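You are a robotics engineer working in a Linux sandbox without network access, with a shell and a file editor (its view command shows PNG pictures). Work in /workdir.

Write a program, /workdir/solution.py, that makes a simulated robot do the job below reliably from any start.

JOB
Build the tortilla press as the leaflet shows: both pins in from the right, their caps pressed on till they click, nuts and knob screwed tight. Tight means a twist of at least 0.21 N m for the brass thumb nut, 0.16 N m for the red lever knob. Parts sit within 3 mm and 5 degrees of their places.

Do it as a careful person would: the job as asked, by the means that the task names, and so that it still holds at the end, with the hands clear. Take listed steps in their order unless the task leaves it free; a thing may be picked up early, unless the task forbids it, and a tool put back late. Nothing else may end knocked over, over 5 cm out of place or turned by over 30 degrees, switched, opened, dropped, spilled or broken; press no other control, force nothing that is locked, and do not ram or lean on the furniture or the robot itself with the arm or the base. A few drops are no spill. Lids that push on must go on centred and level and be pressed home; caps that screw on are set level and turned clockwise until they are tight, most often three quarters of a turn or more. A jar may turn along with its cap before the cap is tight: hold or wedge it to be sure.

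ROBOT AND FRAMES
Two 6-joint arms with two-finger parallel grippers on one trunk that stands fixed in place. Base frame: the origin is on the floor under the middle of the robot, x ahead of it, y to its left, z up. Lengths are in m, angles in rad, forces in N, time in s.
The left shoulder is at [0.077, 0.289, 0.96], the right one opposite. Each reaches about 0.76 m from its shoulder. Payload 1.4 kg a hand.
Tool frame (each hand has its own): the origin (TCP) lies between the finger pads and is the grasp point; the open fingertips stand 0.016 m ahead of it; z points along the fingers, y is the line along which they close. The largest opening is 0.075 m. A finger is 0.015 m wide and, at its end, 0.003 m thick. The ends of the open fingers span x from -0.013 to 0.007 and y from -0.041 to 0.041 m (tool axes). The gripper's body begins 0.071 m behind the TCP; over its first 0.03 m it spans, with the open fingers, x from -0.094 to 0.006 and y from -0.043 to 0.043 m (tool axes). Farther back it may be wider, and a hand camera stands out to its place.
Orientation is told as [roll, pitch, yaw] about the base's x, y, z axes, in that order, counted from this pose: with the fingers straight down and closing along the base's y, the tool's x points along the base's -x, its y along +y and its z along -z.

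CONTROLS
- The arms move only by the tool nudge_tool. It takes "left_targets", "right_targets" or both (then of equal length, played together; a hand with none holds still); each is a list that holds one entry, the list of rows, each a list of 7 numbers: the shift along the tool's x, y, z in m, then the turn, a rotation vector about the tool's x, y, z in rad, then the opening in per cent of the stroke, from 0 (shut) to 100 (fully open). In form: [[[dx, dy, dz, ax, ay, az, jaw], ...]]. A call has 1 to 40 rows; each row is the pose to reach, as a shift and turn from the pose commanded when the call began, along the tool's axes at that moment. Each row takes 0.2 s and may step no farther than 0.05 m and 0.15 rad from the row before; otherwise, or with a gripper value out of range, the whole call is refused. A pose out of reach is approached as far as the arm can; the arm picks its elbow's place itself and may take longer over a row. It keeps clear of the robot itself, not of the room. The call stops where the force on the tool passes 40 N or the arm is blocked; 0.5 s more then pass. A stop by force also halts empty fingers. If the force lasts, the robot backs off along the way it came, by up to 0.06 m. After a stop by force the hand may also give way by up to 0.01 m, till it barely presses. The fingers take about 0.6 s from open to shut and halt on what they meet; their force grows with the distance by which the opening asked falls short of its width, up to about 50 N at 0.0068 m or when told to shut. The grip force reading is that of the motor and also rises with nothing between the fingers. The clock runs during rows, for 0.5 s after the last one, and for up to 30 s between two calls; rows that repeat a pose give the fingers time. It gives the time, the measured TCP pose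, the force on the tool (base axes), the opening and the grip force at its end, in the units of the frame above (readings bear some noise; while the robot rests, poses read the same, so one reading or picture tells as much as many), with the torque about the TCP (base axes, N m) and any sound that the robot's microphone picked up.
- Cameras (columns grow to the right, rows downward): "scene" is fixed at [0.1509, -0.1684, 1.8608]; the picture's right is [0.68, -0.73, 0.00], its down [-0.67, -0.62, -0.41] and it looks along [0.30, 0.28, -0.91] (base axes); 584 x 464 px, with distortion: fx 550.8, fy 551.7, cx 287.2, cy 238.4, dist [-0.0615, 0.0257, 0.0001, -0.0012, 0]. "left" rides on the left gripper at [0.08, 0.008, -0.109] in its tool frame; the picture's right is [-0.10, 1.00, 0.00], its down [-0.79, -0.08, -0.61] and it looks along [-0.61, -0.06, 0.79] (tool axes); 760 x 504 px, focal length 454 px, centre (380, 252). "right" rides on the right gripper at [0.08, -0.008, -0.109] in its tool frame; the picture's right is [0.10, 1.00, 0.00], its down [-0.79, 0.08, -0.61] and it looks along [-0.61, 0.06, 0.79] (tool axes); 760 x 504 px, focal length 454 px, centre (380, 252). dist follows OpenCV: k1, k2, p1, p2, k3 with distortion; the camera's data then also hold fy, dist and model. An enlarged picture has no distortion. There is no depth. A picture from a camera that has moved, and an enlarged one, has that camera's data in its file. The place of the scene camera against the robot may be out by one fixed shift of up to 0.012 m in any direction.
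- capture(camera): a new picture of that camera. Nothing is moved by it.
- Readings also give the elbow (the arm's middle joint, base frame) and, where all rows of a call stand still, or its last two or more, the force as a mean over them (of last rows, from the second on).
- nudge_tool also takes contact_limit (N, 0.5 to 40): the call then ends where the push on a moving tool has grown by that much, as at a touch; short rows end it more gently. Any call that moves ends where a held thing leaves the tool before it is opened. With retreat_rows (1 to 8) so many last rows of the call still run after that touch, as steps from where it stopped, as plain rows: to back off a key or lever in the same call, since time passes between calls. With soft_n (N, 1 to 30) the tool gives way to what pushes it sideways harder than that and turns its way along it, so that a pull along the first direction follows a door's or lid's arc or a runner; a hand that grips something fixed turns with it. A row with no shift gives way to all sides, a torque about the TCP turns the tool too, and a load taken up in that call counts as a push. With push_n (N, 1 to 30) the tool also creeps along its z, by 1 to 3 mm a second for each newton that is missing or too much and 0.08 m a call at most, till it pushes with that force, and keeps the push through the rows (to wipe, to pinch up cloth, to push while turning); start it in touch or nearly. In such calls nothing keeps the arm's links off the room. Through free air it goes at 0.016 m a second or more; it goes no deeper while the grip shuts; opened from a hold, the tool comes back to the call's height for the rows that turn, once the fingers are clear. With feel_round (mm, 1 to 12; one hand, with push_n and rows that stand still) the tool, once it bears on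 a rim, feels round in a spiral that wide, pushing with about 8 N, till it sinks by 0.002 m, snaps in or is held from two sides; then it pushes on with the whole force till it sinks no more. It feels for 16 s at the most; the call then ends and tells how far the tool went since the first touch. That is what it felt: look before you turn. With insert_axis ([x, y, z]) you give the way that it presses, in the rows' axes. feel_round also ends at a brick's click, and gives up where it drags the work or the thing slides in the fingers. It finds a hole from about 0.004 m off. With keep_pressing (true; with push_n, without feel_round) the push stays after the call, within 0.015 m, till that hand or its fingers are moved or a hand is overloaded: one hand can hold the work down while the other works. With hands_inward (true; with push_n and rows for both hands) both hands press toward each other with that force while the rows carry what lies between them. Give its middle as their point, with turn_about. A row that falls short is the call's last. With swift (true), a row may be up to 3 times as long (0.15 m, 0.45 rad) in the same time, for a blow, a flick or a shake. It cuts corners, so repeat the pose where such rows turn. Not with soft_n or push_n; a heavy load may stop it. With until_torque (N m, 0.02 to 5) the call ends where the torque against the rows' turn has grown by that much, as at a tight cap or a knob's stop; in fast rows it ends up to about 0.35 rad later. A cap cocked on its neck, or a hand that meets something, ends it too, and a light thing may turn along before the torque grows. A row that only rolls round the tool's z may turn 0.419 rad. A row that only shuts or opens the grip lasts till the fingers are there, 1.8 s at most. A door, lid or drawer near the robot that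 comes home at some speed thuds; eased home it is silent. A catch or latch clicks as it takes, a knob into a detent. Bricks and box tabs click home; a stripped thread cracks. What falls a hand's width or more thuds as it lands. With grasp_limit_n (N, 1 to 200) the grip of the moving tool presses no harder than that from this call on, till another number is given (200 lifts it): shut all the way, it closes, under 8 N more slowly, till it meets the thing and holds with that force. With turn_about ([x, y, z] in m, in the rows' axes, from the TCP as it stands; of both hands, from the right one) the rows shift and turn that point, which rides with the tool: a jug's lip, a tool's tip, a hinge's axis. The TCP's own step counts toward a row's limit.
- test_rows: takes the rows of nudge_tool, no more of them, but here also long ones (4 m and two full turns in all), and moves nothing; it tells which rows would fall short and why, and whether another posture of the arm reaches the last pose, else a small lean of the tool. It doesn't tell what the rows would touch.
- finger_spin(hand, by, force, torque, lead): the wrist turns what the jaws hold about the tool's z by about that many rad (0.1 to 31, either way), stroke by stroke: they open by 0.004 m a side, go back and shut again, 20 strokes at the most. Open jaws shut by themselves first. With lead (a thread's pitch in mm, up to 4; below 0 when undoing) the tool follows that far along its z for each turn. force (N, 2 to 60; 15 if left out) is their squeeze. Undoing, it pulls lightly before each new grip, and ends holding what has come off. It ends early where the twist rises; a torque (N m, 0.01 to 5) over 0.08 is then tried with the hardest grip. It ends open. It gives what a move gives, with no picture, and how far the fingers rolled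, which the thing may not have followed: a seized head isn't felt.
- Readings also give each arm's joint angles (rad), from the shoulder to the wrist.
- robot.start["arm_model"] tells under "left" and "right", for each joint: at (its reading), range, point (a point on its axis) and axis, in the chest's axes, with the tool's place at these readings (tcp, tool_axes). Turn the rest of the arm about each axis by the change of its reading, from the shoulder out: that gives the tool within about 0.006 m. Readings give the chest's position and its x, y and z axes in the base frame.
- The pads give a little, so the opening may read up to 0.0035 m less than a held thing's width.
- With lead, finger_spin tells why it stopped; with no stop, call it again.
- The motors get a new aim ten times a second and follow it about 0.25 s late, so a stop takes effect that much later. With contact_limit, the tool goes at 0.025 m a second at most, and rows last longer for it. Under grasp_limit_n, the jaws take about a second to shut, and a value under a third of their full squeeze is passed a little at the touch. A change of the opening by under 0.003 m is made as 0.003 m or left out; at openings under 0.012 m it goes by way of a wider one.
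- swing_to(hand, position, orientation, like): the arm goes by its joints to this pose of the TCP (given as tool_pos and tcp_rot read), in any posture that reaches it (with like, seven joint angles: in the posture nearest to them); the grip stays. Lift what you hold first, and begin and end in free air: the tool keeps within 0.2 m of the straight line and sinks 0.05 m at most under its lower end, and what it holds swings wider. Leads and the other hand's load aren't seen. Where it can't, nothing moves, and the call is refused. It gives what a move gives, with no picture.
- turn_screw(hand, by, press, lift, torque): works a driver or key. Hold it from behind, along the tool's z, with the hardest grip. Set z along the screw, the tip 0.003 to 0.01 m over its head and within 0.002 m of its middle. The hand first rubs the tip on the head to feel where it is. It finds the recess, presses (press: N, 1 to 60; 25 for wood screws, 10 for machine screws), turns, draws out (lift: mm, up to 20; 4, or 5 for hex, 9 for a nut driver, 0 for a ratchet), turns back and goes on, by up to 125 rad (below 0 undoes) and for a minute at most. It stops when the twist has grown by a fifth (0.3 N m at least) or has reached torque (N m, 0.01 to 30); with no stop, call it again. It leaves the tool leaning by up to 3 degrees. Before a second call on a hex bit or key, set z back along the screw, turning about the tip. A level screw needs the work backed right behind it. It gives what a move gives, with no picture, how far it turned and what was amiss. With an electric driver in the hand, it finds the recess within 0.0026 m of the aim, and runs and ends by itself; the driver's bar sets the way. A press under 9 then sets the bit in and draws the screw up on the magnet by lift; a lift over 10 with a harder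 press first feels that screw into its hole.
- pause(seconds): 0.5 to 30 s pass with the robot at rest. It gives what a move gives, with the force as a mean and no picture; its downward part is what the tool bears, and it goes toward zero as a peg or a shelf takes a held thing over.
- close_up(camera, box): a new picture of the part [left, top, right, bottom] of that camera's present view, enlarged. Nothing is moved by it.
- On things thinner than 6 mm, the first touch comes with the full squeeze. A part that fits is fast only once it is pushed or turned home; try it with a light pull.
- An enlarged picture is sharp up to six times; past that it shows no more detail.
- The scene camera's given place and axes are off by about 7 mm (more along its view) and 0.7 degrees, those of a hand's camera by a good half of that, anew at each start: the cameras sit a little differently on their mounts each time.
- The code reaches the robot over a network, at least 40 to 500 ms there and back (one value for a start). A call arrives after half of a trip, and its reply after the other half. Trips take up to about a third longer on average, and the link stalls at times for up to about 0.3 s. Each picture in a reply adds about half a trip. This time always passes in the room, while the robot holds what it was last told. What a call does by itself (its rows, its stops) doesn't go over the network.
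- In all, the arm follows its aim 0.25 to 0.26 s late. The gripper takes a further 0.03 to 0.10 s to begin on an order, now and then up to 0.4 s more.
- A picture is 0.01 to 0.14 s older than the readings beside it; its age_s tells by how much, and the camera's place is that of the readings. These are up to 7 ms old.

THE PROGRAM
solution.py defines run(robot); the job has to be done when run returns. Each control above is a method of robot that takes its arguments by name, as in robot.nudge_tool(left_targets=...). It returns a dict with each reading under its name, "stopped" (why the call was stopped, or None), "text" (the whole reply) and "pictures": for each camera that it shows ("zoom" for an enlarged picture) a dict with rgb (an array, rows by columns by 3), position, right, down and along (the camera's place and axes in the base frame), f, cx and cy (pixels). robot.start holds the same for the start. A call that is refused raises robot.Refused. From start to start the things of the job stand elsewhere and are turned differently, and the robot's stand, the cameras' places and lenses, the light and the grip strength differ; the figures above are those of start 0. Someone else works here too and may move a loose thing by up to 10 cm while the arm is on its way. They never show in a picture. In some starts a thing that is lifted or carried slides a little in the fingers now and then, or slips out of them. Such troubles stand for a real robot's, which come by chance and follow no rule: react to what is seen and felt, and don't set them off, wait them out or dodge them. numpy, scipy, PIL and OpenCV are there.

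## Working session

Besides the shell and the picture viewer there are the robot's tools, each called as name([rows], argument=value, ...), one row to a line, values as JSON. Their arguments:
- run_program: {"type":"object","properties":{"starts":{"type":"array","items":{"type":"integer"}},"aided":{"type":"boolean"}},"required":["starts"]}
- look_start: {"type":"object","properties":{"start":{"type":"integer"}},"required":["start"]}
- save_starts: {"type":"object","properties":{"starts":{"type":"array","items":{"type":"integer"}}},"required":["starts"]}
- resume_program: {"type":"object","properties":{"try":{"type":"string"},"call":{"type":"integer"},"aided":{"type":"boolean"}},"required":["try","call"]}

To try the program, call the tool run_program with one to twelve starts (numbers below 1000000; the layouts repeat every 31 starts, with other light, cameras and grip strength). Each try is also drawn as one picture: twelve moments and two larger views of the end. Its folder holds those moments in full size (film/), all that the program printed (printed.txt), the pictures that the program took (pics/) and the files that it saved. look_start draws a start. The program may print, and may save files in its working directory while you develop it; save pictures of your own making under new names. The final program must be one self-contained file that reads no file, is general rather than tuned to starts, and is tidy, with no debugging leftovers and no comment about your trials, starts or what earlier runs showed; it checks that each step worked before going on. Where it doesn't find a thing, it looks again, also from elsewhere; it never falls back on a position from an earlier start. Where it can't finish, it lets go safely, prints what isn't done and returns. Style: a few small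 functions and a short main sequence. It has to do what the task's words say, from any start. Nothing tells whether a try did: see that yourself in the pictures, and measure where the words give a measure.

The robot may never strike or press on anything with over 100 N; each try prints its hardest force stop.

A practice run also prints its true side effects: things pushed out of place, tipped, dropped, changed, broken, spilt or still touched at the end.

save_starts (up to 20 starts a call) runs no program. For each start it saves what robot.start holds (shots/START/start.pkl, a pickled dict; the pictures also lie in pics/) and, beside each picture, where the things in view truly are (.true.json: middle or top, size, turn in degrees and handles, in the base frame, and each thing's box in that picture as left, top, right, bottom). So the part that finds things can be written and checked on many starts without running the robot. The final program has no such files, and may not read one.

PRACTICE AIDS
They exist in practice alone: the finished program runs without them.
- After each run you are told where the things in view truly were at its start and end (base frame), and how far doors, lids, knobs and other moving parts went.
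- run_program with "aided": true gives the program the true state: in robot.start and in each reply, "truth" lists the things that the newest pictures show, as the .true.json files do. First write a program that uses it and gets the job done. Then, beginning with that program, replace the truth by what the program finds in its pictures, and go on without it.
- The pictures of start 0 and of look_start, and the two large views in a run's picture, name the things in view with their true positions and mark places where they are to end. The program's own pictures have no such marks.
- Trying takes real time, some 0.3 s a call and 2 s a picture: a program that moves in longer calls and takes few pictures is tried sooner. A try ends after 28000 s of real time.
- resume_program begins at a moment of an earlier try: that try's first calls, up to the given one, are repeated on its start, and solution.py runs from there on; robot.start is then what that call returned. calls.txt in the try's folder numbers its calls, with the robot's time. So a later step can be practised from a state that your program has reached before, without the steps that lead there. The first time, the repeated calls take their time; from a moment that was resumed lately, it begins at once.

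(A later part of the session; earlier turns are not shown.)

```bash
cd /workdir && wc -l src/*.py && cat src/k_join.py
```

```text
   107 src/a_geom.py
    67 src/b_kin.py
   147 src/c_shape.py
    99 src/d_parts.py
   286 src/e_view.py
   228 src/f_arm.py
   175 src/g_plan.py
   141 src/h_cell.py
   177 src/i_find.py
   237 src/j_hand.py
   344 src/k_join.py
    82 src/l_main.py
  2090 total
# ---------------------------------------------------------------- joining the parts

class Seat:
    """The place of a part on its mate, with the most force that it may take to get it there."""

    def __init__(self, part, mate, local, force, short=0.):
        self.part, self.mate, self.local, self.force = part, mate, local @ pose(short * Z), force
        self.entry = part.kind.entry - short

    def short(self, height):
        return Seat(self.part, self.mate, self.local, self.force, height)

    def pose(self, height=0.):
        return self.mate.pose @ self.local @ pose(height * Z)

    def tool(self, height, aside=(0, 0)):
        return self.pose(height) @ pose([*aside, 0]) @ inv(self.part.local)

    def lead(self):
        """The held part's leading point, in the tool's axes."""
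        return place(self.part.local, self.part.kind.lead)

    def offset(self):
        """Where the part's leading point is, counted from where it belongs."""
        return place(inv(self.pose()) @ self.part.pose, self.part.kind.lead) - self.part.kind.lead

    def match(self):
        """Gives the seat that like turn about its axis which the part has."""
        kind, T = self.part.kind, inv(self.pose()) @ self.part.pose
        roll, step = np.arctan2(T[1, 0], T[0, 0]), 2 * np.pi / len(kind.likes)
        self.local = self.local @ spin(Z, roll if kind.is_round else round(roll / step) * step)

    def doubt(self, view=None, solids=()):
        """How far across the seat the leading point may be off: as it is, or after a picture from a view."""
        things, axes = (self.part, self.mate), frame(place(self.part.pose, self.part.kind.lead), *self.pose()[:3, 1:3].T)
        rates = np.concatenate([adjoint(inv(axes)) @ thing.rates() for thing in things])
        cov = rates @ self.part.belief.cov @ rates.T + np.tile(spread(3, 1), (2, 2))
        for thing, rows in zip(things, np.split(np.eye(12), 2)) if view else ():
            edges, rows = Edges(view, thing.kind.shape, thing.pose, solids), adjoint(inv(thing.pose) @ axes) @ rows
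            info, _ = edges.evidence(edges.trust * (norm(place(thing.pose, edges.at) - axes[:3, 3]) < .1), edges.trust)
            cov = cov @ inv(np.eye(12) + rows.T @ info @ rows @ cov)
        apart = np.eye(2, 12) - np.eye(2, 12, 6)
        return np.sqrt(np.linalg.eigvalsh(apart @ cov @ apart.T)[1])

    def holds(self, height, play=.004):
        """Whether the part sits squarely in its seat, at most this far from home."""
        if not (self.part.known and self.mate.known):
            return False
        self.match()
        T, kind, above = inv(self.pose()) @ self.part.pose, self.part.kind, self.offset()[2]
        aside = place(T, np.maximum(kind.lead, [-1, -1, -above])) - kind.lead
        return -.004 < above < height and norm(aside[:2]) < play and norm(twist(T)[3:]) < (9 if kind.is_round else 4) * DEG

    def entered(self):
        return self.holds(self.entry - .004)

    def push(self, force):
        return wrench(place(self.part.pose, self.part.kind.centre), -force * self.pose()[:3, 2])

    def way(self, height):
        """The part's poses from a height to home; a cap needs room to be pressed beyond."""
        return [self.pose(h) for h in np.linspace(height, -.002 * (self.part.kind is CAP), 3 + int(height / .07))]

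    def stations(self, cell, arms, height, grasps=None, *ignored):
        """The stations for taking the part home from a height, as if some other parts were not there."""
        solids = cell.obstacles(self.part, *ignored)
        return [Station(arm, self.part.kind, self.way(height), solids, BOARD + .003, grasps, self.force) for arm in arms]


def watch(cell, arm, seat):
    """Looks with the free hand's camera at the held part and its mate, from where that tells the most."""
    watcher, part = arm.partner, seat.part
    focus = place(part.pose, part.kind.lead)
    sweeps = [solid for h in (0, seat.entry / 2) for solid in arm_solids(arm.side, joints_for(arm.side, seat.tool(h)), .075)]
    if watcher.grasp or not aim_camera(cell, watcher, viewpoints(watcher, focus, .3),
                                       lambda view, solids: -8 * np.log(seat.doubt(view, solids)), sweeps):
        return []
    return look(cell, watcher, part, focus=focus)


def approach(cell, arm, seat, gap, aside=(0, 0)):
    T = seat.tool(seat.entry + gap, aside)
    if clearance(arm, joints_for(arm.side, T), arm.width, cell.obstacles()).min() < -.004:
        raise Trouble(f"the {seat.part.name} sits badly in the fingers")
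    arm.settle(T, MM, seat.lead())


def align(cell, arm, seat, views):
    """Lines the held part up with its seat, as seen from its own hand and from so many other sides or more."""
    seen = see_load(cell, arm)
    for count in range(views + 2):
        if count >= views and seat.doubt() < .0007:
            break
        seen += watch(cell, arm, seat)
        if seat.part in seen and set(seen) & set(cell.built):
            approach(cell, arm, seat, .007)
    if seat.part not in seen or not (set(seen) & set(cell.built) or arm.partner.braced):
        raise Trouble(f"the {seat.part.name} and the press do not show as expected")


def shove(arm, seat, height, force, aside=(0, 0)):
    """Pushes the held part toward a height over its seat. A hand that braces the mate pushes back."""
    goal, brace = seat.tool(height, aside), arm.partner
    if brace.braced:
        brace.follow([brace.target], push=-seat.push(force))
    arm.follow([joints_for(arm.side, goal)], push=seat.push(force))


def ease_off(arm, seat, force):
    """Takes the push off both hands by turns, so that it never bears on the press."""
    for force in np.arange(force - 4, -4, -4).clip(0):
        for hand, way in ((arm, 1), (arm.partner, -1)):
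            hand.follow([hand.joints], push=seat.push(way * force))


def drive(arm, seat, aside=(0, 0)):
    """Pushes the held part toward home in short steps, harder where it sticks; tells whether it got there."""
    force, free, braced = 0, arm.torque, arm.partner.braced
    while (height := seat.offset()[2]) > .0008:
        entering = height > seat.entry - .004
        if height > seat.entry - .03 and not force:
            arm.steer(seat.tool(height, aside), seat.lead(), .8)
        step = min(height + .001, .003 if entering else .006)
        shove(arm, seat, height - step, force, aside)
        check_load(arm, .1)
        if entering and norm(arm.torque - free) > .3:
            break
        if height - seat.offset()[2] > .3 * step:
            force = max(force - 1, 0)
        elif force < (7 if braced else 2 if entering else seat.force):
            force += 1 + force // 3
        else:
            break
    if braced:
        ease_off(arm, seat, force + 1)
    return seat.offset()[2] < .0025


def peck(cell, arm, seat):
    """Tries to get the held part into its seat, a little to the side where it does not go in at once."""
    for count, aside in enumerate(np.r_[np.zeros((2, 2)), place(spin(Z, np.arange(8) * 2.4), .0015 * X)[:, :2]]):
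        align(cell, arm, seat, 1 if count else 2)
        approach(cell, arm, seat, .004, aside)
        drive(arm, seat, aside)
        cell.base.doubt([.7, .7, 0], [0, 0, .3])
        check_load(arm, .5)
        see_load(cell, arm)
        if seat.offset()[2] < .002 or seat.offset()[2] < seat.entry - .004 and drive(arm, seat, aside):
            return
        arm.move(seat.tool(seat.entry + .007), .008)
        check_load(arm, .5)
    raise Trouble(f"the {seat.part.name} does not go into its place")


def bring(cell, seat, arms):
    """Clears the way to a seat and brings the part before it; gives the arm that holds it."""
    def plan(*ignored):
        return plan_fetch(cell, seat.part, seat.stations(cell, arms, seat.entry + .02, None, *ignored), *ignored)

    goal = fetch(cell, seat.part, lambda: make_room(cell, seat.part, seat.way(seat.entry + .02), plan))
    seat.local = seat.local @ carry(cell, goal)
    return goal.arm


def place_part(cell, seat, arms=None):
    arm = bring(cell, seat, arms or cell.arms)
    peck(cell, arm, seat)
    let_go(cell, arm, seat.mate)


def plan_regrasp(cell, seat, arms, *ignored):
    """How to grip a part that sticks in its seat, so that the hand can get it home; a pin by its head."""
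    seat.match()
    grasps = HEAD_GRASPS if seat.part.kind is LONG_PIN else None
    stations = seat.stations(cell, arms, max(seat.offset()[2], 0), grasps, *ignored)
    for station in stations if seat.part.kind.torque else ():
        station.favour_long_strokes()
    return best_station(stations)


def room_to_regrasp(cell, seat, arms):
    return make_room(cell, seat.part, [seat.part.pose], partial(plan_regrasp, cell, seat, arms))


def regrasp(cell, seat, arms):
    """Grips a part in its seat, after making room if both hands are free; gives the arm that does."""
    legs = not any(arm.grasp for arm in cell.arms) and room_to_regrasp(cell, seat, arms) or plan_regrasp(cell, seat, arms)
    if not legs:
        raise Trouble(f"the {seat.part.name} is out of reach")
    ((station,), g), = legs
    take_hold(cell, station.arm, seat.part, station.grasps[g], seat.part.kind.likes[station.best_like(g)])
    return station.arm


def fit_pin(cell, seat):
    """The long pin is carried by its shaft, where it balances, and gripped anew for the second half of its way."""
    arm = cell.left_of_press().partner
    if not seat.entered():
        place_part(cell, seat.short(.085 * (seat.part.kind is LONG_PIN)), [arm])
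    if seat.offset()[2] > .002:
        regrasp(cell, seat, [arm])
        take_over(arm, seat.part)
        see_load(cell, arm)
        drive(arm, seat)
        let_go(cell, arm, seat.mate)


def snap(cell, arm, seat):
    """Presses the cap on ever harder till it clicks; if it does not, takes it off the pin and starts again."""
    for _ in range(3):
        if not seat.entered():
            peck(cell, arm, seat.short(.005))
        force = 0
        while force < seat.force + 6 and cell.clicks() == cell.caps():
            force += 3
            shove(arm, seat, seat.offset()[2] - MM, force)
        ease_off(arm, seat, force)
        if cell.clicks() > cell.caps():
            return
        arm.move(seat.tool(seat.entry + .007), .008)
        check_load(arm)
    raise Trouble(f"the {seat.part.name} does not click")


def press_cap(cell, seat, pin):
    """One hand brings the cap while the other holds the pin by its head and, in the end, pushes that home."""
    arm = cell.left_of_press()
    if arm.tries:
        pin.part.doubt([0, 0, 3 * arm.tries], 0, pin.part.pose)
        inspect(cell, pin.part, pin.part.pose[:3, 3])
        fit_pin(cell, pin)
    pin = Seat(pin.part, pin.mate, pin.local, seat.force)
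    if seat.entered():
        take_over(regrasp(cell, seat, [arm]), seat.part)
    else:
        room_to_regrasp(cell, pin, [arm.partner])
        align(cell, bring(cell, seat, [arm]), seat, 2)
    brace = regrasp(cell, pin, [arm.partner])
    brace.braced = pin.part
    snap(cell, arm, seat)
    let_go(cell, arm, seat.mate)
    for force in (2, 4):
        brace.follow([brace.joints], push=pin.push(force))
    let_go(cell, brace)
    pin.part.local = pin.local


def fit_cap(cell, seat):
    """The click tells that the cap is fast."""
    if cell.clicks() == cell.caps():
        press_cap(cell, seat, cell.seats[seat.mate])
    seat.part.attach(seat.mate, seat.pose(), spread(.3, .5))
    seat.mate.doubt([0, 0, 2], 0, seat.mate.pose)


def free_turn(cell, arm, seat, way):
    """How far the hand can turn round a part in its seat, from where it first gripped it."""
    angles = way * np.arange(72) * .05
    q = joints_for(arm.side, seat.part.pose @ spin(Z, angles) @ arm.grasp.tool)
    gaps = clearance(arm, q, arm.grasp.width + .008, cell.obstacles(seat.part) + arm.partner.solids()).min(1)
    free = (room(q - arm.errors[0]) > .13) & (gaps > min(gaps[0], 0) - .0015)
    return angles[np.argmin(np.r_[free[1:], False])]


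def circling(arm, part, first, last, step, sunk=0.):
    """The joint angles that take the hand round a part from one angle to another."""
    poses = spin(Z, np.linspace(first, last, 20))
    poses[:, 2, 3] = np.linspace(0, -sunk, 20)
    return eased(joints_for(arm.side, part.pose @ poses @ arm.grasp.tool), step)[0]


def go_back(cell, arm, part, angle, goal):
    """Opens the fingers a little and turns them round the part."""
    look(cell, arm, part)
    arm.follow(circling(arm, part, angle, goal, .04), arm.grasp.width + .008)


def stroke(arm, seat, angle, turn):
    """Turns the part clockwise with a light push, and gives the twist that this takes in the end."""
    part, height = seat.part, max(seat.offset()[2], 0)
    sunk = min(turn * PITCH / (2 * np.pi), height)
    arm.follow(circling(arm, part, angle, angle - turn, .025, sunk)[1:], push=seat.push(2), rest=3)
    astray = norm(arm.force) > 15 or arm.miss(tool_pose(arm.side, arm.target)) > .012
    if astray or abs(arm.width - arm.grasp.width + .001) > .004:
        raise Trouble(f"the fingers have lost the {part.name}")
    part.attach(seat.mate, seat.pose(height - sunk), spread([.3, .3, 1.2], .3))
    seat.mate.doubt([.3, .3, 0], [0, 0, .3])
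    return (arm.torque + np.cross((arm.pose - part.pose)[:3, 3], arm.force)) @ seat.pose()[:3, 2]


def tighten(cell, arm, seat, angle, twists, pace):
    """Turns stroke by stroke, in short ones once the twist rises, till that is well above what the part needs."""
    part, need = seat.part, seat.part.kind.torque
    for count in range(400):
        rise = twists - np.clip(np.median(twists[:12]), .06, .1)
        if count and rise[-1] > need + .11 or count > 9 and rise[-10:].mean() > need + .03:
            return angle
        first, last = (free_turn(cell, arm, seat, way) for way in (1, -1))
        if first - last < .1:
            raise Trouble(f"there is no room to turn the {part.name}")
        if angle < last + min(.25, (first - last) / 2) or not count and len(twists) > 1:
            go_back(cell, arm, part, angle, first)
            arm.grip(0)
            angle = first
        slack = max(seat.offset()[2] - .0025, 0) * 2 * np.pi / PITCH
        step = .04 if rise[-2:].max() > need else .06 if rise[-2:].max() > .07 else pace
        turn = max(min(slack + step, angle - last), .03)
        twists.append(stroke(arm, seat, angle, turn))
        angle -= turn
    raise Trouble(f"the {part.name} does not get tight")


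def centre_lever(cell, seat):
    """Swings the lever by its knob to the middle of its play."""
    knob, lever = seat.part, seat.mate
    for _ in range(6):
        lever.doubt(0, [0, 0, 1.5], lever.pose)
        inspect(cell, knob)
        aside = (inv(cell.base.pose) @ knob.pose)[1, 3]
        if abs(aside) < .002:
            return
        arm = regrasp(cell, seat, cell.arms)
        swing = spin(Z, -aside / seat.local[0, 3], lever.pose[:3, 3])
        goal = swing @ arm.pose
        for gain in (0, .8, .6):
            arm.steer(goal, .01 * Z, gain)
            arm.move(goal)
        lever.local = inv(lever.parent.pose) @ swing @ lever.pose
        let_go(cell, arm)
    raise Trouble("the lever stays off the middle")


def screw_on(cell, seat):
    """Sets a part on its thread and tightens it, then tries its tightness with a new grip."""
    if not seat.entered():
        place_part(cell, seat.short(THREAD))
        seat.part.doubt([0, 0, 2], 0)
    arm, angle, twists = regrasp(cell, seat, cell.arms), 0, [0]
    for pace in (.25, .1):
        angle = tighten(cell, arm, seat, angle, twists, pace)
    go_back(cell, arm, seat.part, angle, 0)
    let_go(cell, arm)
    if seat.part.kind is KNOB:
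        centre_lever(cell, seat)
```

```bash
cd /workdir && cat src/j_hand.py && cat src/l_main.py
```

```text
# ---------------------------------------------------------------- picking up and putting down

def underside(kind, T):
    return place(T, kind.shape.corners)[:, 2].min()


def table_station(cell, arm, part, T, *ignored):
    """The station for picking a part up from a pose, or putting it down there."""
    chocks = .0035 * (part.kind is CAP and part.cradled and T is part.pose)
    floor = underside(part.kind, T) + max(chocks, .001)
    return Station(arm, part.kind, [pose(.03 * Z) @ T, T], cell.obstacles(part, *ignored), floor)


def spot_under(part):
    """The point of the table under a part, and how far round it the table is known to be level."""
    return np.r_[place(part.pose, part.kind.centre)[:2], underside(part.kind, part.pose)], part.kind.shape.radius


def on_table(part):
    return bool(not part.cradled and underside(part.kind, part.pose) < BOARD + .01)


def resting_places(cell, part, *ignored):
    """Free poses in which the part can be put down for a while, each with an extra cost."""
    kind, plate, solids = part.kind, cell.parts["plate"], cell.obstacles(part, *ignored)
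    points = [point for point, size in cell.spots + [spot_under(part)] * on_table(part) if size > .6 * kind.shape.radius]
    if kind.shape.radius > .09 and not kind.is_round:
        points = [point + [x, y, 0] for point in points for x, y in product((0, -.04), (0, -.035, .035))]
    if plate in cell.built and kind is not LEVER:
        points += [place(plate.pose, [x, y, .022]) for x, y in product((-.045, -.012, .04), (-.052, .052))]
        points += [place(plate.pose, [x, 0, .0398]) for x in (-.056, -.04) if kind not in (LONG_PIN, SHORT_PIN)]
    if cell.parts["fork"] not in cell.built and kind.shape.radius < .04:
        points += [place(cell.base.pose, [-.108, y, .0303]) for y in (-.03, 0, .03)]
    for point, rest in product(points, part.rests):
        upright = abs(rest[2, 2]) > .9
        rest = pose(point - place(rest, kind.centre) * [1, 1, 0]) @ rest
        for k in range(1 if upright and kind.is_round else 12):
            T = spin(Z, k * np.pi / 6 + np.arctan2(*cell.base.pose[1::-1, 0]), point) @ rest
            cloud = place(T, kind.shape.skin) + MM * Z
            need = np.minimum(.7 * (cloud[:, 2] - point[2]), .007)
            if all((shape.distance(place(inv(P), cloud)) > need).all() for shape, P in nearby(solids, cloud)):
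                yield 0 if upright else 2, T


def plan_fetch(cell, part, goals, *ignored):
    """The legs of the cheapest way to a goal, by up to two resting places, as if some parts were not there."""
    def both_arms(T):
        return [table_station(cell, arm, part, T, *ignored) for arm in cell.arms]

    def legs(starts, ends):
        return [[start, end] for start in starts for end in ends if start.arm is end.arm]

    starts = both_arms(part.pose)
    plans = [(0, [leg]) for leg in legs(starts, goals)]
    if best_plan(plans)[0] > 7 and len(goals) <= 2:
        rests = [(cost + 1, both_arms(T)) for cost, T in resting_places(cell, part, *ignored)]
        plans += [(cost, pair) for cost, rest in rests for pair in product(legs(starts, rest), legs(rest, goals))]
        if not best_plan(plans)[1]:
            outs = [(cost, rest, leg) for cost, rest in rests for leg in legs(starts, rest) if best_plan([(0, [leg])])[1]]
            ins = [(cost, rest, leg) for cost, rest in rests for leg in legs(rest, goals) if best_plan([(0, [leg])])[1]]
            plans = [(a + b, [first, middle, last]) for (a, out, first), (b, back, last) in product(outs[:40], ins[:40])
                     for middle in legs(out, back)]
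    return best_plan(plans)[1]


def take_hold(cell, arm, part, grasp, like):
    """Closes the fingers on a part, steering by the hand's camera."""
    hold = like @ grasp.tool
    park(cell, arm.partner)
    travel(cell, arm, joints_for(arm.side, part.pose @ hold @ BACK), grasp.opening)
    arm.grasp = grasp
    for back in (.018, 0):
        if part not in look(cell, arm, part):
            raise Trouble(f"the {part.name} is not where it was")
        if back:
            arm.settle(part.pose @ hold @ pose(-back * Z), 1.5 * MM)
    for raised in range(part.cradled and part.kind is CAP, 4):
        arm.settle(pose(raised * .0015 * Z) @ part.pose @ hold, 1.2 * MM)
        off = twist(inv(arm.pose) @ part.pose @ hold) * [1, 0, 1, 0, 1, 0]
        arm.grasp = Grasp(hold @ inv(pose(off[:3], off[3:])), grasp.width)
        arm.grip(0)
        excess = arm.width - grasp.width + .001
        if abs(excess) < .0025:
            return
        arm.grip(grasp.opening)
        if excess < 0:
            break
    if excess < .003 - grasp.width and not part.parent:
        part.lose(mistaken=True)
    raise Trouble(f"the fingers missed the {part.name}")


def take_over(arm, part):
    """From now on the part goes with the hand that has closed on it."""
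    part.attach(arm, arm.pose @ inv(arm.grasp.tool))
    part.doubt([1, .3, 1], [1, 2, 1], arm.pose @ pose(.008 * Z))
    arm.held = part


def pick_up(cell, part, station, g):
    arm, kind = station.arm, part.kind
    take_hold(cell, arm, part, station.grasps[g], kind.likes[station.best_like(g)])
    if part.cradled:
        cell.cradles.append((CRADLES[kind], part.pose))
    elif on_table(part) and abs(part.pose[2, 2]) > .995:
        cell.spots.append(spot_under(part))
    take_over(arm, part)
    part.cradled, arm.carrying = False, True
    start = arm.pose
    arm.move(pose(.012 * Z) @ start, .006)
    if arm.pose[2, 3] < start[2, 3] + .004:
        let_go(cell, arm)
        raise Trouble(f"the {part.name} is stuck")
    arm.move(pose(.035 * Z) @ start, .01)
    check_load(arm)


def see_load(cell, arm):
    """Looks at how the held part sits in the fingers."""
    for _ in range(3):
        seen = look(cell, arm, arm.held)
        if arm.held in seen:
            break
        check_load(arm)
        arm.held.doubt([3, .3, 3], [1, 6, 1], arm.pose @ pose(.008 * Z))
    return seen


def as_held(station):
    """The same station for the grasp that the hand now has, which may be less roomy than the one planned."""
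    arm, part = station.arm, station.arm.held
    return Station(arm, part.kind, station.poses, station.solids, station.floor,
                   [Grasp(inv(part.local), arm.grasp.width, play=.008)], station.force, .004, station.extra)


def carry(cell, station):
    """Takes the held part to the first pose of a station, and gives the like turn of the part that suits it."""
    arm, part = station.arm, station.arm.held
    see_load(cell, arm)
    station = as_held(station)
    like = station.best_like(0)
    if like is None:
        raise Trouble(f"the {part.name} sits badly in the fingers")
    travel(cell, arm, station.q[0, like, 0])
    return part.kind.likes[like]


def let_go(cell, arm, mate=None):
    """Takes all load off the fingers, opens them and draws back."""
    part, arm.carrying = arm.held, False
    with suppress(Trouble):
        arm.follow([arm.joints])
    if part:
        part.attach(mate, part.pose, part_spread(part.kind, part.pose, 1, 1.5))
    opening, arm.held, arm.braced, arm.grasp = arm.grasp.opening, None, None, None
    arm.grip(opening)
    with suppress(FellShort):
        arm.move(arm.pose @ BACK, .012)


def put_down(cell, station):
    arm, part = station.arm, station.arm.held
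    T = station.poses[-1] @ carry(cell, station)
    see_load(cell, arm)
    arm.settle(pose(.008 * Z) @ T @ inv(part.local), 1.5 * MM)
    for depth in np.arange(9) * .003:
        arm.move(pose(-depth * Z) @ T @ inv(part.local), .004)
        if underside(part.kind, part.pose) - underside(part.kind, T) + depth > .0018:
            let_go(cell, arm)
            return part.doubt(2, 3)
    arm.move(pose(.05 * Z) @ arm.pose)
    raise Trouble(f"the {part.name} finds nothing to rest on")


def places_aside(cell, arms, part, passage=()):
    """The stations for putting a part down clear of a passage."""
    stations = []
    for cost, T in resting_places(cell, part):
        gap = gap_between(passage, [(part.kind.shape, T)]) if passage else 1
        for arm in arms if gap > .008 else ():
            stations.append(table_station(cell, arm, part, T))
            stations[-1].extra = cost + 5 * norm(T[:2, 3] - cell.origin[:2]) + 200 * max(.02 - gap, 0)
    return stations


def set_aside(cell, arm):
    """Puts the held part down wherever the grip that the hand has allows it."""
    legs = best_station([as_held(station) for station in places_aside(cell, [arm], arm.held)])
    if not legs:
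        raise Trouble(f"there is no place to put the {arm.held.name} down")
    park(cell, arm.partner)
    put_down(cell, legs[0][0][0])


def swept(part, legs):
    """The solids of a part and of the hand round it, all along the stations of a plan."""
    for station, g in ((station, g) for leg, g in legs for station in leg):
        yield from ((part.kind.shape, T) for T in station.poses)
        yield from (solid for q in station.q[g, station.best_like(g)] for solid in arm_solids(station.arm.side, q, .04)[:4])


def plan_aside(cell, part):
    return plan_fetch(cell, part, places_aside(cell, cell.arms, part, cell.passage))


def make_room(cell, part, poses, plan):
    """Puts aside the loose parts that stand in the way of a part or a plan for it. If there were none, gives the plan."""
    loose = {other: [(other.kind.shape, other.pose)] for other in cell.parts.values()
             if other.known and not other.parent and other not in (cell.base, part)}
    blocking = [other for other in loose if gap_between([(part.kind.shape, T) for T in poses], loose[other]) < .005]
    perched = [other for other in loose if other in blocking or underside(other.kind, other.pose) > BOARD + .015]
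    for ignored in dict.fromkeys(map(tuple, (blocking, perched, loose))):
        if legs := plan(*ignored):
            break
    else:
        raise Trouble(f"no grasp brings the {part.name} to its place")
    cell.passage += swept(part, legs)
    blocking = [other for other in ignored if gap_between(list(swept(part, legs)), loose[other]) < .02]
    for other in blocking:
        put_down(cell, fetch(cell, other, partial(plan_aside, cell, other)))
    return None if blocking else legs


def fetch(cell, part, plan):
    """Takes a part up for the last leg of a plan, which is made anew after each leg; gives the station where that ends."""
    for _ in range(5):
        locate(cell, part)
        if legs := plan():
            (start, end), g = legs[0]
            pick_up(cell, part, start, g)
            if len(legs) == 1:
                return end
            put_down(cell, end)
        elif legs is not None:
            break
    raise Trouble(f"the {part.name} could not be brought to another place")
# ---------------------------------------------------------------- the job

def across(x, y, z):
    """The seat of a pin whose head is at this point on the right."""
    return frame(np.array([x, y, z]) * MM, X, -Y)


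def cap_seat(pin):
    return pose((CAP.entry - pin.entry) * Z, np.pi * X)


STEPS = [("plate", "base", pose([0, 0, .0303]), 4, place_part),
         ("long pin", "base", across(95, -85, 42.1), 4, fit_pin),
         ("first cap", "long pin", cap_seat(LONG_PIN), 27, fit_cap),
         ("block", "plate", pose([.0261, 0, .0398]), 20, place_part),
         ("fork", "base", pose([-.11, 0, .0303]), 10, place_part),
         ("first nut", "base", pose([-.11, .068, .0423]), 3, screw_on),
         ("second nut", "base", pose([-.11, -.068, .0423]), 3, screw_on),
         ("lever", "fork", pose([0, 0, .0742]), 4, place_part),
         ("short pin", "fork", across(0, -30, 75.5), 4, fit_pin),
         ("second cap", "short pin", cap_seat(SHORT_PIN), 27, fit_cap),
         ("knob", "lever", pose([.2287, 0, .0121]), 3, screw_on)]


def verify(cell, seat):
    """Looks whether a part has stayed in its place, and from then on counts it as part of the press."""
    part = seat.part
    for built in cell.built[1:]:
        built.doubt(.4, .15)
    if not inspect(cell, part, seat.pose()[:3, 3] if part.kind.is_round else None):
        raise Trouble(f"the {part.name} does not show in its place")
    if not seat.holds(.0025, .004 if part.kind.is_round else .002):
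        raise Trouble(f"the {part.name} is not home")
    info = inv(spread(.7, min(.3, .4 * MM / part.kind.entry / DEG)))
    cell.belief.update(np.eye(len(cell.belief.cov))[part.slot], info, info @ twist(inv(part.local) @ seat.local))
    cell.built.append(part)
    cell.seats[part] = seat


def free_hands(cell, seat):
    for arm in sorted(cell.arms, key=lambda arm: bool(arm.held)):
        with suppress(Trouble):
            check_load(arm)
        if arm.held and not (arm.held is seat.part and seat.entered()):
            set_aside(cell, arm)
        elif arm.grasp:
            let_go(cell, arm, seat.mate)


def do_step(cell, seat, join):
    """Joins a part to the press; after any trouble, frees the hands, finds the press again and starts over."""
    for attempt in range(9):
        cell.passage = []
        for arm in cell.arms:
            arm.tries = attempt
        try:
            if attempt:
                free_hands(cell, seat)
                cell.base.doubt(*PUSH)
                locate(cell, cell.base)
                locate(cell, seat.part)
            join(cell, seat)
            return verify(cell, seat)
        except Exception as trouble:
            print(f"{seat.part.name}: {trouble}")
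    with suppress(Trouble):
        free_hands(cell, seat)
    raise Trouble(f"the {seat.part.name} could not be fitted")


def run(robot):
    cell = Cell(robot)
    try:
        survey(cell)
        for name, mate, local, force, join in STEPS:
            if cell.parts[name] not in cell.built:
                do_step(cell, Seat(cell.parts[name], cell.parts[mate], local, force), join)
    except Exception as trouble:
        print(f"Stopped: {trouble}. Not done:", ", ".join(name for name, *_ in STEPS if cell.parts[name] not in cell.built))
    for arm in cell.arms:
        with suppress(Trouble):
            park(cell, arm)
```

```bash
cd /workdir && cat src/e_view.py && cat src/h_cell.py
```

```text
# ---------------------------------------------------------------- pictures

class View:
    size, f, centre = np.array([760, 504]), 453.5, np.array([380, 252])

    def __init__(self, camera):
        self.camera = camera

    def project(self, points):
        return points[..., :2] / np.maximum(points[..., 2:], .01) * self.f + self.centre

    def on_levels(self, pixels, heights):
        """Where the rays through the pixels come down to these heights."""
        rays = np.c_[(pixels - self.centre) / self.f, np.ones(len(pixels))] @ self.camera[:3, :3].T
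        return self.camera[:2, 3] + rays[:, :2] * ((heights - self.camera[2, 3]) / np.minimum(rays[:, 2], -.01))[:, None]

    def inside(self, pixels):
        return ((pixels > 3) & (pixels < self.size - 4)).all(-1)


class Picture(View):
    BINS = 8

    def __init__(self, data, camera):
        self.rgb, self.f, self.centre = data["rgb"], data["f"], np.array([data["cx"], data["cy"]])
        self.size, self.camera, self.maps = np.array(self.rgb.shape[1::-1]), camera, {}
        self.soft = cv2.GaussianBlur(self.rgb.astype(np.float32) + 30, (0, 0), .8)
        self.free, self.blockers = np.ones(self.size[::-1] + 2, np.uint8), []

    def blank(self, solids, margin):
        """Strikes out the places where these solids show, so that nothing else is found there."""
        self.blockers += solids
        for shape, T in solids:
            for corners in shape.solids:
                points = place(inv(self.camera) @ T, corners)
                if points[:, 2].min() > .01:
                    rim = cv2.convexHull(np.int32(self.project(points) + 1.5))
                    cv2.fillConvexPoly(self.free, rim, 0)
                    cv2.polylines(self.free, [rim], True, 0, margin)

    def explain(self, solids):
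        """Wipes the edges of these solids off the edge maps, so that what lies on them stands out."""
        self.edge_maps(2)
        self.blockers += solids
        rest = np.ones(self.size[::-1], np.uint8)
        for shape, T in solids:
            edges = Edges(self, shape, T, [solid for solid in self.blockers if solid[1] is not T])
            cv2.polylines(rest, np.int32(edges.pixels[:, None] + edges.tangents[:, None] * [[-3], [3]] + .5), False, 0, 4)
        self.maps, self.ridges = {0: [m * rest for m in self.maps[0]]}, self.ridges[rest[tuple(self.ridges.T)] > 0]

    def index(self, pixels):
        at = np.clip(pixels + 1.5, 0, self.size + 1).astype(int)
        return at[..., 1], at[..., 0]

    def find_edges(self):
        gx, gy = (cv2.Sobel(np.log(self.soft), cv2.CV_32F, dx, 1 - dx, scale=1 / 8) for dx in (1, 0))
        xx, yy, xy = (cv2.GaussianBlur((a * b).sum(2), (0, 0), 1) for a, b in ((gx, gx), (gy, gy), (gx, gy)))
        power, angle = np.hypot(xx - yy, 2 * xy), np.arctan2(2 * xy, xx - yy)
        power = 120 * power / (power + .035 ** 2)
        peaks = (power == cv2.dilate(power, np.ones((1, 3)))) | (power == cv2.dilate(power, np.ones((3, 1))))
        self.ridges = np.argwhere((power > 40) & peaks)
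        self.angle = cv2.phase(*(cv2.GaussianBlur(a, (0, 0), 2) for a in (xx - yy, 2 * xy))) / 2
        self.maps[0] = [np.uint8(power * np.maximum(np.cos(angle - k * 2 * np.pi / self.BINS), 0) ** 3)
                        for k in range(self.BINS)]

    def edge_maps(self, blur):
        """For each direction, how near an edge of that direction is, less what is usual thereabouts."""
        if 0 not in self.maps:
            self.find_edges()
        if blur not in self.maps:
            disc = cv2.getStructuringElement(cv2.MORPH_ELLIPSE, (2 * (blur // 2) + 1,) * 2)
            near = [cv2.GaussianBlur(cv2.dilate(m, disc), (0, 0), blur / 2) for m in self.maps[0]]
            self.maps[blur] = np.array([np.pad(np.int8(m) - np.int8(cv2.blur(m, (41, 41)) // 2), 1) for m in near])
        return self.maps[blur]

    def edge_score(self, pixels, tangents, blur):
        k = np.round(np.arctan2(tangents[..., 0], -tangents[..., 1]) * self.BINS / np.pi).astype(int) % self.BINS
        return self.edge_maps(blur)[(k, *self.index(pixels))] * np.float32(1 / 120)

    def edges_on_levels(self, heights):
        """Random points of the picture's edges, and the headings there, were they to lie at these heights."""
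        self.edge_maps(2)
        ridges = self.ridges[self.free[self.index(self.ridges[:, ::-1])] > 0]
        rows, columns = ridges[RANDOM.integers(0, len(ridges), len(heights))].T
        pixels, angles = np.c_[columns, rows], self.angle[rows, columns]
        points = self.on_levels(pixels, heights)
        headings = self.on_levels(pixels + np.c_[-np.sin(angles), np.cos(angles)], heights) - points
        return points, np.arctan2(headings[:, 1], headings[:, 0])

    def paint_score(self, pixels, paint):
        """How well the colours at these pixels agree with a paint (logs of red over green and green over blue)."""
        if paint not in self.maps:
            tint = -np.diff(np.log(np.maximum(self.soft - 22, 1)), axis=2)
            miss = norm(tint - np.clip(tint @ paint / norm(paint) ** 2, .55, 1.3)[..., None] * paint)
            self.maps[paint] = np.pad(np.uint8(255 * np.exp(-.5 * (miss / (.1 + .07 * norm(paint))) ** 2)), 1)
        return (self.maps[paint] * self.free)[self.index(pixels)].mean(-1) / 255

    def edges_near(self, pixels, normals, reach=5):
        """Offsets along each normal, and the weight of the edge found there, if any."""
        steps = np.arange(-reach - 1.5, reach + 2, .5)
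        profile = 0
        for k in (-1.5, 0, 1.5):
            at = (pixels + k * normals[:, ::-1] * [1, -1])[:, None] + normals[:, None] * steps[:, None]
            profile += cv2.remap(self.soft, np.float32(at), None, cv2.INTER_CUBIC, borderMode=cv2.BORDER_REPLICATE) / 3
        slope = norm(profile[:, 2:] - profile[:, :-2])
        a, b, c = slope[:, :-2], slope[:, 1:-1], slope[:, 2:]
        peak = (b > a) & (b >= c)
        offsets = steps[2:-2] + np.where(peak, .25 * (c - a) / np.maximum(2 * b - a - c, 1e-9), 0)
        contrast = b / profile[:, 2:-2].mean(2)
        return offsets, peak * contrast ** 2 / (contrast ** 2 + .04 ** 2)


def unhidden(points, eye, solids):
    """Which points the eye sees past the solids, each a shape and its pose."""
    free = np.ones(len(points), bool)
    for shape, T in solids:
        to_middle = place(T, shape.middle) - eye
        near = free & (norm(np.cross(unit(points - eye), to_middle)) < shape.radius)
        if near.any():
            free[near] = ~shape.hides(place(inv(T), points[near]), place(inv(T), eye))
    return free


class Edges:
    """The visible edges of a shape in a picture, and how they move with a change of its pose."""

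    def __init__(self, picture, shape, T, solids):
        eye, seen = picture.camera[:3, 3], inv(picture.camera) @ T
        at, along, weights, rows = shape.outline(place(inv(T), eye))
        p = place(seen, at)
        tangents = (picture.project(place(seen, at + along * 1e-4)) - picture.project(p)) * 1e4
        keep = picture.inside(picture.project(p)) & (p[:, 2] > .03) & (norm(tangents) * p[:, 2] > .25 * picture.f)
        keep[keep] = unhidden(place(T, at[keep]), eye, [(shape, T), *solids])
        self.at, p, self.tangents, self.weights = at[keep], p[keep], unit(tangents[keep]), weights[keep]
        self.pixels, self.normals, self.scale = picture.project(p), self.tangents[:, ::-1] * [1, -1], picture.f / p[:, 2]
        rates = ((self.normals @ np.eye(2, 3) - np.outer((self.normals * p[:, :2]).sum(1) / p[:, 2], Z))
                 * self.scale[:, None]) @ seen[:3, :3]
        self.rates, self.rows = np.c_[rates, np.cross(self.at, rates)], rows[keep]
        self.faults = np.hypot(.3, self.scale * shape.fault)
        self.seen, self.shown = seen, self.weights.sum() / weights[~shape.hides(at, place(inv(T), eye))].sum().clip(.1)
        self.trust = min(.25, 40 / max(len(p), 1)) / (.4 ** 2 + (self.scale * .2 * MM) ** 2)

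    def evidence(self, trust, found):
        """What edges found at these offsets tell, allowing for a bias of each stretch and of the whole model."""
        at, rows, faults, rates = (a[trust > 0] for a in (self.at, self.rows, self.faults, self.rates))
        trust, found = trust[trust > 0], found[trust > 0]
        biases = (rows[:, None] == rows) * np.exp(-cdist(at, at) / .04) * np.outer(faults, faults)
        weighted = np.linalg.solve(np.eye(len(at)) + trust[:, None] * biases, trust[:, None] * rates).T
        info, middle = weighted @ rates, at.sum(0) / max(len(at), 1)
        ray = middle - inv(self.seen)[:3, 3]
        A = adjoint(frame(middle, ray + [.01, .02, .03], ray))
        damping = inv(np.eye(6) + info @ A @ spread([.15, .15, 7 * norm(ray)], .15) @ A.T)
        return damping @ info, damping @ weighted @ found


def sample(weights, count):
    return np.searchsorted(np.cumsum(weights), (np.arange(count) + .5) / count * weights.sum())


def swarm(score, members, blurs, elite=40):
    """Breeds the members toward a better score, on ever sharper edge maps."""
    least = members.std(0) * .015
    for blur in blurs:
        best = members[np.argsort(-score(members, blur))[:elite]]
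        steps = (best[RANDOM.integers(0, elite, 700)] - best[RANDOM.integers(0, elite, 700)]) * .45
        members = np.r_[best, best[RANDOM.integers(0, elite, 700)] + steps + RANDOM.normal(size=steps.shape) * least]
    return members[0]


def rough_fit(picture, edges, prior):
    """The change of pose, drawn from the prior, that best lays the edges on those of the picture."""
    pick = sample(edges.weights, 220)
    root = np.linalg.cholesky(prior + np.eye(6) * 1e-12)
    at = edges.at[pick]
    moves = np.array([np.broadcast_to(axis, at.shape) for axis in np.eye(3)] + [np.cross(axis, at) for axis in np.eye(3)])
    p = place(edges.seen, at)
    flow = (picture.project(p + 1e-4 * moves @ edges.seen[:3, :3].T) - edges.pixels[pick]) * 1e4
    flow = np.float32(root.T @ flow.reshape(6, -1))
    doubt = np.sqrt(np.mean(np.sum((edges.rates[pick] @ root) ** 2, axis=1)))

    def score(members, blur):
        pixels = np.float32(edges.pixels[pick]) + (np.float32(members) @ flow).reshape(len(members), -1, 2)
        return picture.edge_score(pixels, edges.tangents[pick], blur).mean(1) - .003 * (members ** 2).sum(1)

    blurs = [blur for blur in (14, 8, 8, 4, 4) if blur < 2 * doubt] + [2, 2]
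    return root @ swarm(score, RANDOM.normal(size=(500 * len(blurs), 6)), blurs)


class Fit:
    """A shape fitted to a picture, starting from a pose and the covariance of that pose."""

    def __init__(self, picture, shape, T, prior, solids):
        self.change, self.share, self.merit, self.pose, self.good = np.zeros(6), 0., 0., T, False
        weight = inv(prior + np.eye(6) * 1e-12)
        for width in (None, 2, 1.3, 1):
            edges = Edges(picture, shape, nudged(T, self.change), solids)
            self.hidden = len(edges.at) < 20
            if self.hidden:
                return
            if width is None:
                self.change = rough_fit(picture, edges, prior)
            else:
                self.refine(picture, edges, weight, width)
        self.scores = picture.edge_score(edges.pixels, edges.tangents, 2)
        self.pose, self.edges, self.merit = nudged(T, self.change), edges, np.average(self.scores, weights=edges.weights)
        self.good = self.share > .42 and self.merit > .33

    def evidence(self):
        return self.edges.evidence(self.trust, self.found)

    def refine(self, picture, edges, weight, width):
        offsets, strengths = picture.edges_near(edges.pixels, edges.normals)
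        offsets = offsets + (edges.rates @ self.change)[:, None]
        width = width * np.maximum(1, edges.scale[:, None] * .3 * MM)
        for _ in range(6):
            likely = strengths * np.exp(-.5 * ((offsets - (edges.rates @ self.change)[:, None]) / width) ** 2)
            total = likely.sum(1) + 1e-9
            self.found, matched = (likely * offsets).sum(1) / total, total / (total + .25)
            self.trust, self.share = matched * edges.trust, matched.mean()
            weighted = edges.rates.T * self.trust
            self.change = np.linalg.solve(weighted @ edges.rates + weight, weighted @ self.found)


def top_edges(kind, rest):
    """Points, directions and weights of the edges that a resting part shows from above."""
    eye = place(inv(rest), Z * 9)
    at, along, weights, _ = kind.shape.outline(eye)
    seen = ~kind.shape.hides(at, eye) & (abs(along @ rest[2, :3]) < .9)
    return place(rest, at[seen]), along[seen] @ rest[:3, :3].T, weights[seen]


def laid(layouts):
    """The poses for layouts, each an x, a y and a heading."""
    T = spin(Z, layouts[:, 2])
    T[:, :2, 3] = layouts[:, :2]
    return T


def random_layouts(picture, at, along):
    """Layouts that each put some edge of a part on some edge of the picture."""
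    k = RANDOM.integers(0, len(at), 120000)
    spots, headings = picture.edges_on_levels(at[k, 2])
    turns = headings - np.arctan2(along[k, 1], along[k, 0]) + np.pi * (k % 2)
    return np.c_[spots - (spin(Z, turns) @ np.c_[at[k], 0 * k][..., None])[:, :2, 0], turns]


def varied(layouts, steps, radius):
    """The layouts with variants of each: turned round, moved by about some steps, or slid along the part."""
    moves = spin(Z, layouts[:, 2])[:, :3, :3] @ (RANDOM.normal(size=(60, *layouts.shape)) * steps)[..., None]
    moves[:20] = spin(Z, layouts[:, 2])[:, :3, :1] * RANDOM.normal(size=(20, len(layouts), 1, 1)) * radius / 4
    moves[:5, :, 2] = np.pi
    return np.r_[layouts, layouts + [0, 0, np.pi], (layouts + moves[..., 0]).reshape(-1, 3)]


def candidates(picture, kind, rest, allowed):
    """Poses on the table at which the part's top edges and colour best agree with the picture."""
    to_camera = inv(picture.camera)
    rest = pose(-place(rest, kind.shape.middle) * [1, 1, 0]) @ rest
    at, along, weights = top_edges(kind, rest)
    pick, core = np.unique(sample(weights, 90)), place(rest, kind.core[:12])
    points = np.float32(np.r_[at[pick], at[pick] + along[pick] * MM, core])

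    def score(layouts, blur):
        pixels = picture.project(place(np.float32(to_camera @ laid(layouts)), points))
        first, second, inner = np.split(pixels, [len(pick), 2 * len(pick)], axis=1)
        return picture.edge_score(first, second - first, blur).mean(1) + .25 * picture.paint_score(inner, kind.paint)

    layouts = random_layouts(picture, at, along)
    layouts = layouts[allowed(layouts[:, :2])]
    paint = picture.paint_score(picture.project(place(to_camera @ laid(layouts), core[:6])), kind.paint)
    layouts, steps = layouts[paint > .15][:10000], np.array([.004, .004, .004 / kind.shape.radius])
    for blur, kept in ((8, 50), (4, 30), (4, 15), (4, 8), (2, 4), (2, 3)):
        if len(layouts):
            best = distinct(layouts[np.argsort(-score(layouts, blur))], steps * 3, kept)
            layouts = varied(best, steps * blur / 8, kind.shape.radius)
    return laid(layouts[:3]) @ rest


def distinct(ranked, apart, count):
    best = []
    while len(ranked) and len(best) < count:
        best.append(ranked[0])
        ranked = ranked[(abs(wrap(ranked - ranked[0])) > apart).any(1)]
    return np.array(best)


# ---------------------------------------------------------------- the work cell: travelling and looking

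PATCH = Shape([((-110, -150, -1), (110, 150, 0), 0)], rings=[(2, (0, 0, 0), 70, 1)], grain=100)
PUSH = [5, 5, .3], [.3, .3, 2]
PARTS = [("base", BASE), ("plate", PLATE), ("lever", LEVER), ("block", BLOCK), ("fork", FORK),
         ("long pin", LONG_PIN), ("short pin", SHORT_PIN), ("knob", KNOB), ("first cap", CAP), ("second cap", CAP),
         ("first nut", NUT), ("second nut", NUT)]


class Cell:
    def __init__(self, robot):
        self.belief = Belief()
        self.arms = left, right = [Arm(robot, side, self.belief) for side in SHOULDER]
        left.partner, right.partner = right, left
        self.parts = {name: Thing(self.belief, name, kind) for name, kind in PARTS}
        self.base, self.finger = self.parts["base"], Thing(self.belief, "finger")
        self.origin = np.array([.42, .12, TABLE])
        self.floor, self.cradles, self.spots, self.passage, self.built = BOARD + .07, [], [], [], [self.base]
        self.seats = {}

    def left_of_press(self):
        return self.arms[int(self.base.pose[1, 1] < 0)]

    def clicks(self):
        return sum(arm.clicks for arm in self.arms)

    def caps(self):
        return sum(part.kind is CAP for part in self.built)

    def things(self, *but):
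        return [(part.kind.shape, part.pose) for part in self.parts.values() if part.known and part not in but]

    def obstacles(self, *but):
        """The parts that lie still, the cradles, the robot's trunk and the leaflet's zone behind the press."""
        held = [arm.held for arm in self.arms]
        return self.things(*but, *held) + self.cradles + [(TRUNK, np.eye(4)), (KEEP_OUT, pose(self.origin))]

    def around(self, arm):
        other = arm.partner
        return self.obstacles() + other.solids() + ([(other.held.kind.shape, other.held.pose)] if other.held else [])


def travel(cell, arm, q, jaw=None):
    """Takes the arm through free air to a posture; closer past things if need be, and anew if it falls short."""
    for care in (1, .5, .3, .2):
        path = route(arm, q, max(jaw or 0, arm.width), cell.around(arm), cell.floor, care)
        if path is not None:
            if arm.adrift:
                arm.anchor()
            arm.trim *= 0
            with suppress(FellShort):
                arm.follow(path, jaw, rest=2)
                return check_load(arm)
    raise Trouble(f"no free way for the {arm.side} arm")


def check_load(arm, share=1.):
    """Allows for a slide of the held part, and notices its loss."""
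    part = arm.held
    if part and arm.width < arm.grasp.width - .006:
        arm.held, arm.grasp, arm.carrying = None, None, False
        part.lose()
        raise Trouble(f"the {part.name} slipped out of the fingers")
    if part:
        part.doubt(share * np.array([1.5, .2, 1.5]), share * np.array([.5, 2.5, .5]), arm.pose @ pose(.008 * Z))


def park(cell, arm):
    home = np.array([.7 * np.sign(SHOULDER[arm.side][1]), -.1, 0, -.3, 0, 0])
    if norm(arm.joints - home) > .2 and not arm.grasp:
        travel(cell, arm, home)


def aim_camera(cell, arm, views, rate, shunned=()):
    """Moves the arm to the best of some views that is free; tells whether there was one."""
    solids, rated = cell.around(arm), []
    for q, camera, merit in views:
        if len(rated) < 70 and (clearance(arm, q, arm.width, [*solids, *shunned], cell.floor, arm.held) > [.025, .06]).all():
            rated.append((merit + rate(View(camera), solids + hand_solids(tool_pose(arm.side, q), arm.width)[1:]), q))
    for _, q in sorted(rated, key=lambda view: -view[0])[:4]:
        if route(arm, q, arm.width, cell.around(arm), cell.floor) is not None:
            travel(cell, arm, q)
            return True
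    return False


def blockers(cell, arm, thing):
    return cell.things(thing) + arm.solids()[1:4] + arm.partner.solids()


def track(cell, arm, picture, thing, shape=None):
    """Fits a thing to the arm's newest picture and, if it fits, learns from it. It may have been pushed a little."""
    picture.camera = arm.camera.pose
    rates = adjoint(inv(thing.pose)) @ (thing.rates() - arm.camera.rates())
    rates[5] *= not (thing.kind and thing.kind.is_round)
    solids, prior = [] if shape else blockers(cell, arm, thing), rates @ cell.belief.cov @ rates.T
    fit = Fit(picture, shape or thing.kind.shape, thing.pose, prior, solids)
    if 0 < fit.merit < .5 and len(fit.edges.at) > 50 and thing.parent not in cell.arms:
        pushed = Fit(picture, thing.kind.shape, thing.pose, prior + part_spread(thing.kind, thing.pose, *PUSH), solids)
        if pushed.merit > max(fit.merit + .13, .5):
            fit = pushed
            (cell.base if thing in cell.built and thing.kind is not LEVER else thing).doubt(*PUSH)
    if fit.good and thing.kind is KNOB and not thing.sure:
        stem = place(fit.pose, KNOB_STEM)
        stem = picture.project(place(inv(picture.camera), stem[unhidden(stem, picture.camera[:3, 3], solids)]))
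        fit.good = len(stem) < 8 or picture.paint_score(stem, RED) > .4
    if fit.good:
        cell.belief.update(rates, *fit.evidence())
    picture.camera = arm.camera.pose
    return fit


def look(cell, arm, *parts, focus=None):
    """Takes a picture and tells which parts of the press, and of those given, it shows (or hides) as expected."""
    picture = arm.picture(focus)
    fits = {part: track(cell, arm, picture, part) for part in dict.fromkeys([*cell.built, *parts])}
    return [part for part, fit in fits.items() if fit.good or fit.hidden and part in parts]


def wide_look(cell, arm):
    """A whole picture, from which the camera's place on the hand and the arm's errors are learnt first."""
    picture = arm.picture()
    for s in BOTH if arm.width > .06 and not arm.held else ():
        cell.finger.attach(arm, arm.pose @ pose(s * arm.width / 2 * Y), spread(.3, .1))
        track(cell, arm, picture, cell.finger, FINGER_EDGES[s])
    if cell.base.known:
        track(cell, arm, picture, cell.base)
    picture.blank(arm.solids()[1:4], 20)
    picture.blank(arm.partner.solids(), 1)
    return picture


def sweep(cell, arm, x, y):
    """A whole picture of the table round a point, if the arm can take one."""
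    focus = np.array([x, y, BOARD])
    with suppress(Trouble):
        park(cell, arm.partner)
        if aim_camera(cell, arm, viewpoints(arm, focus, .36, 4), showing(PATCH, pose(focus), focus, .17)):
            return [wide_look(cell, arm)]
    return []
```

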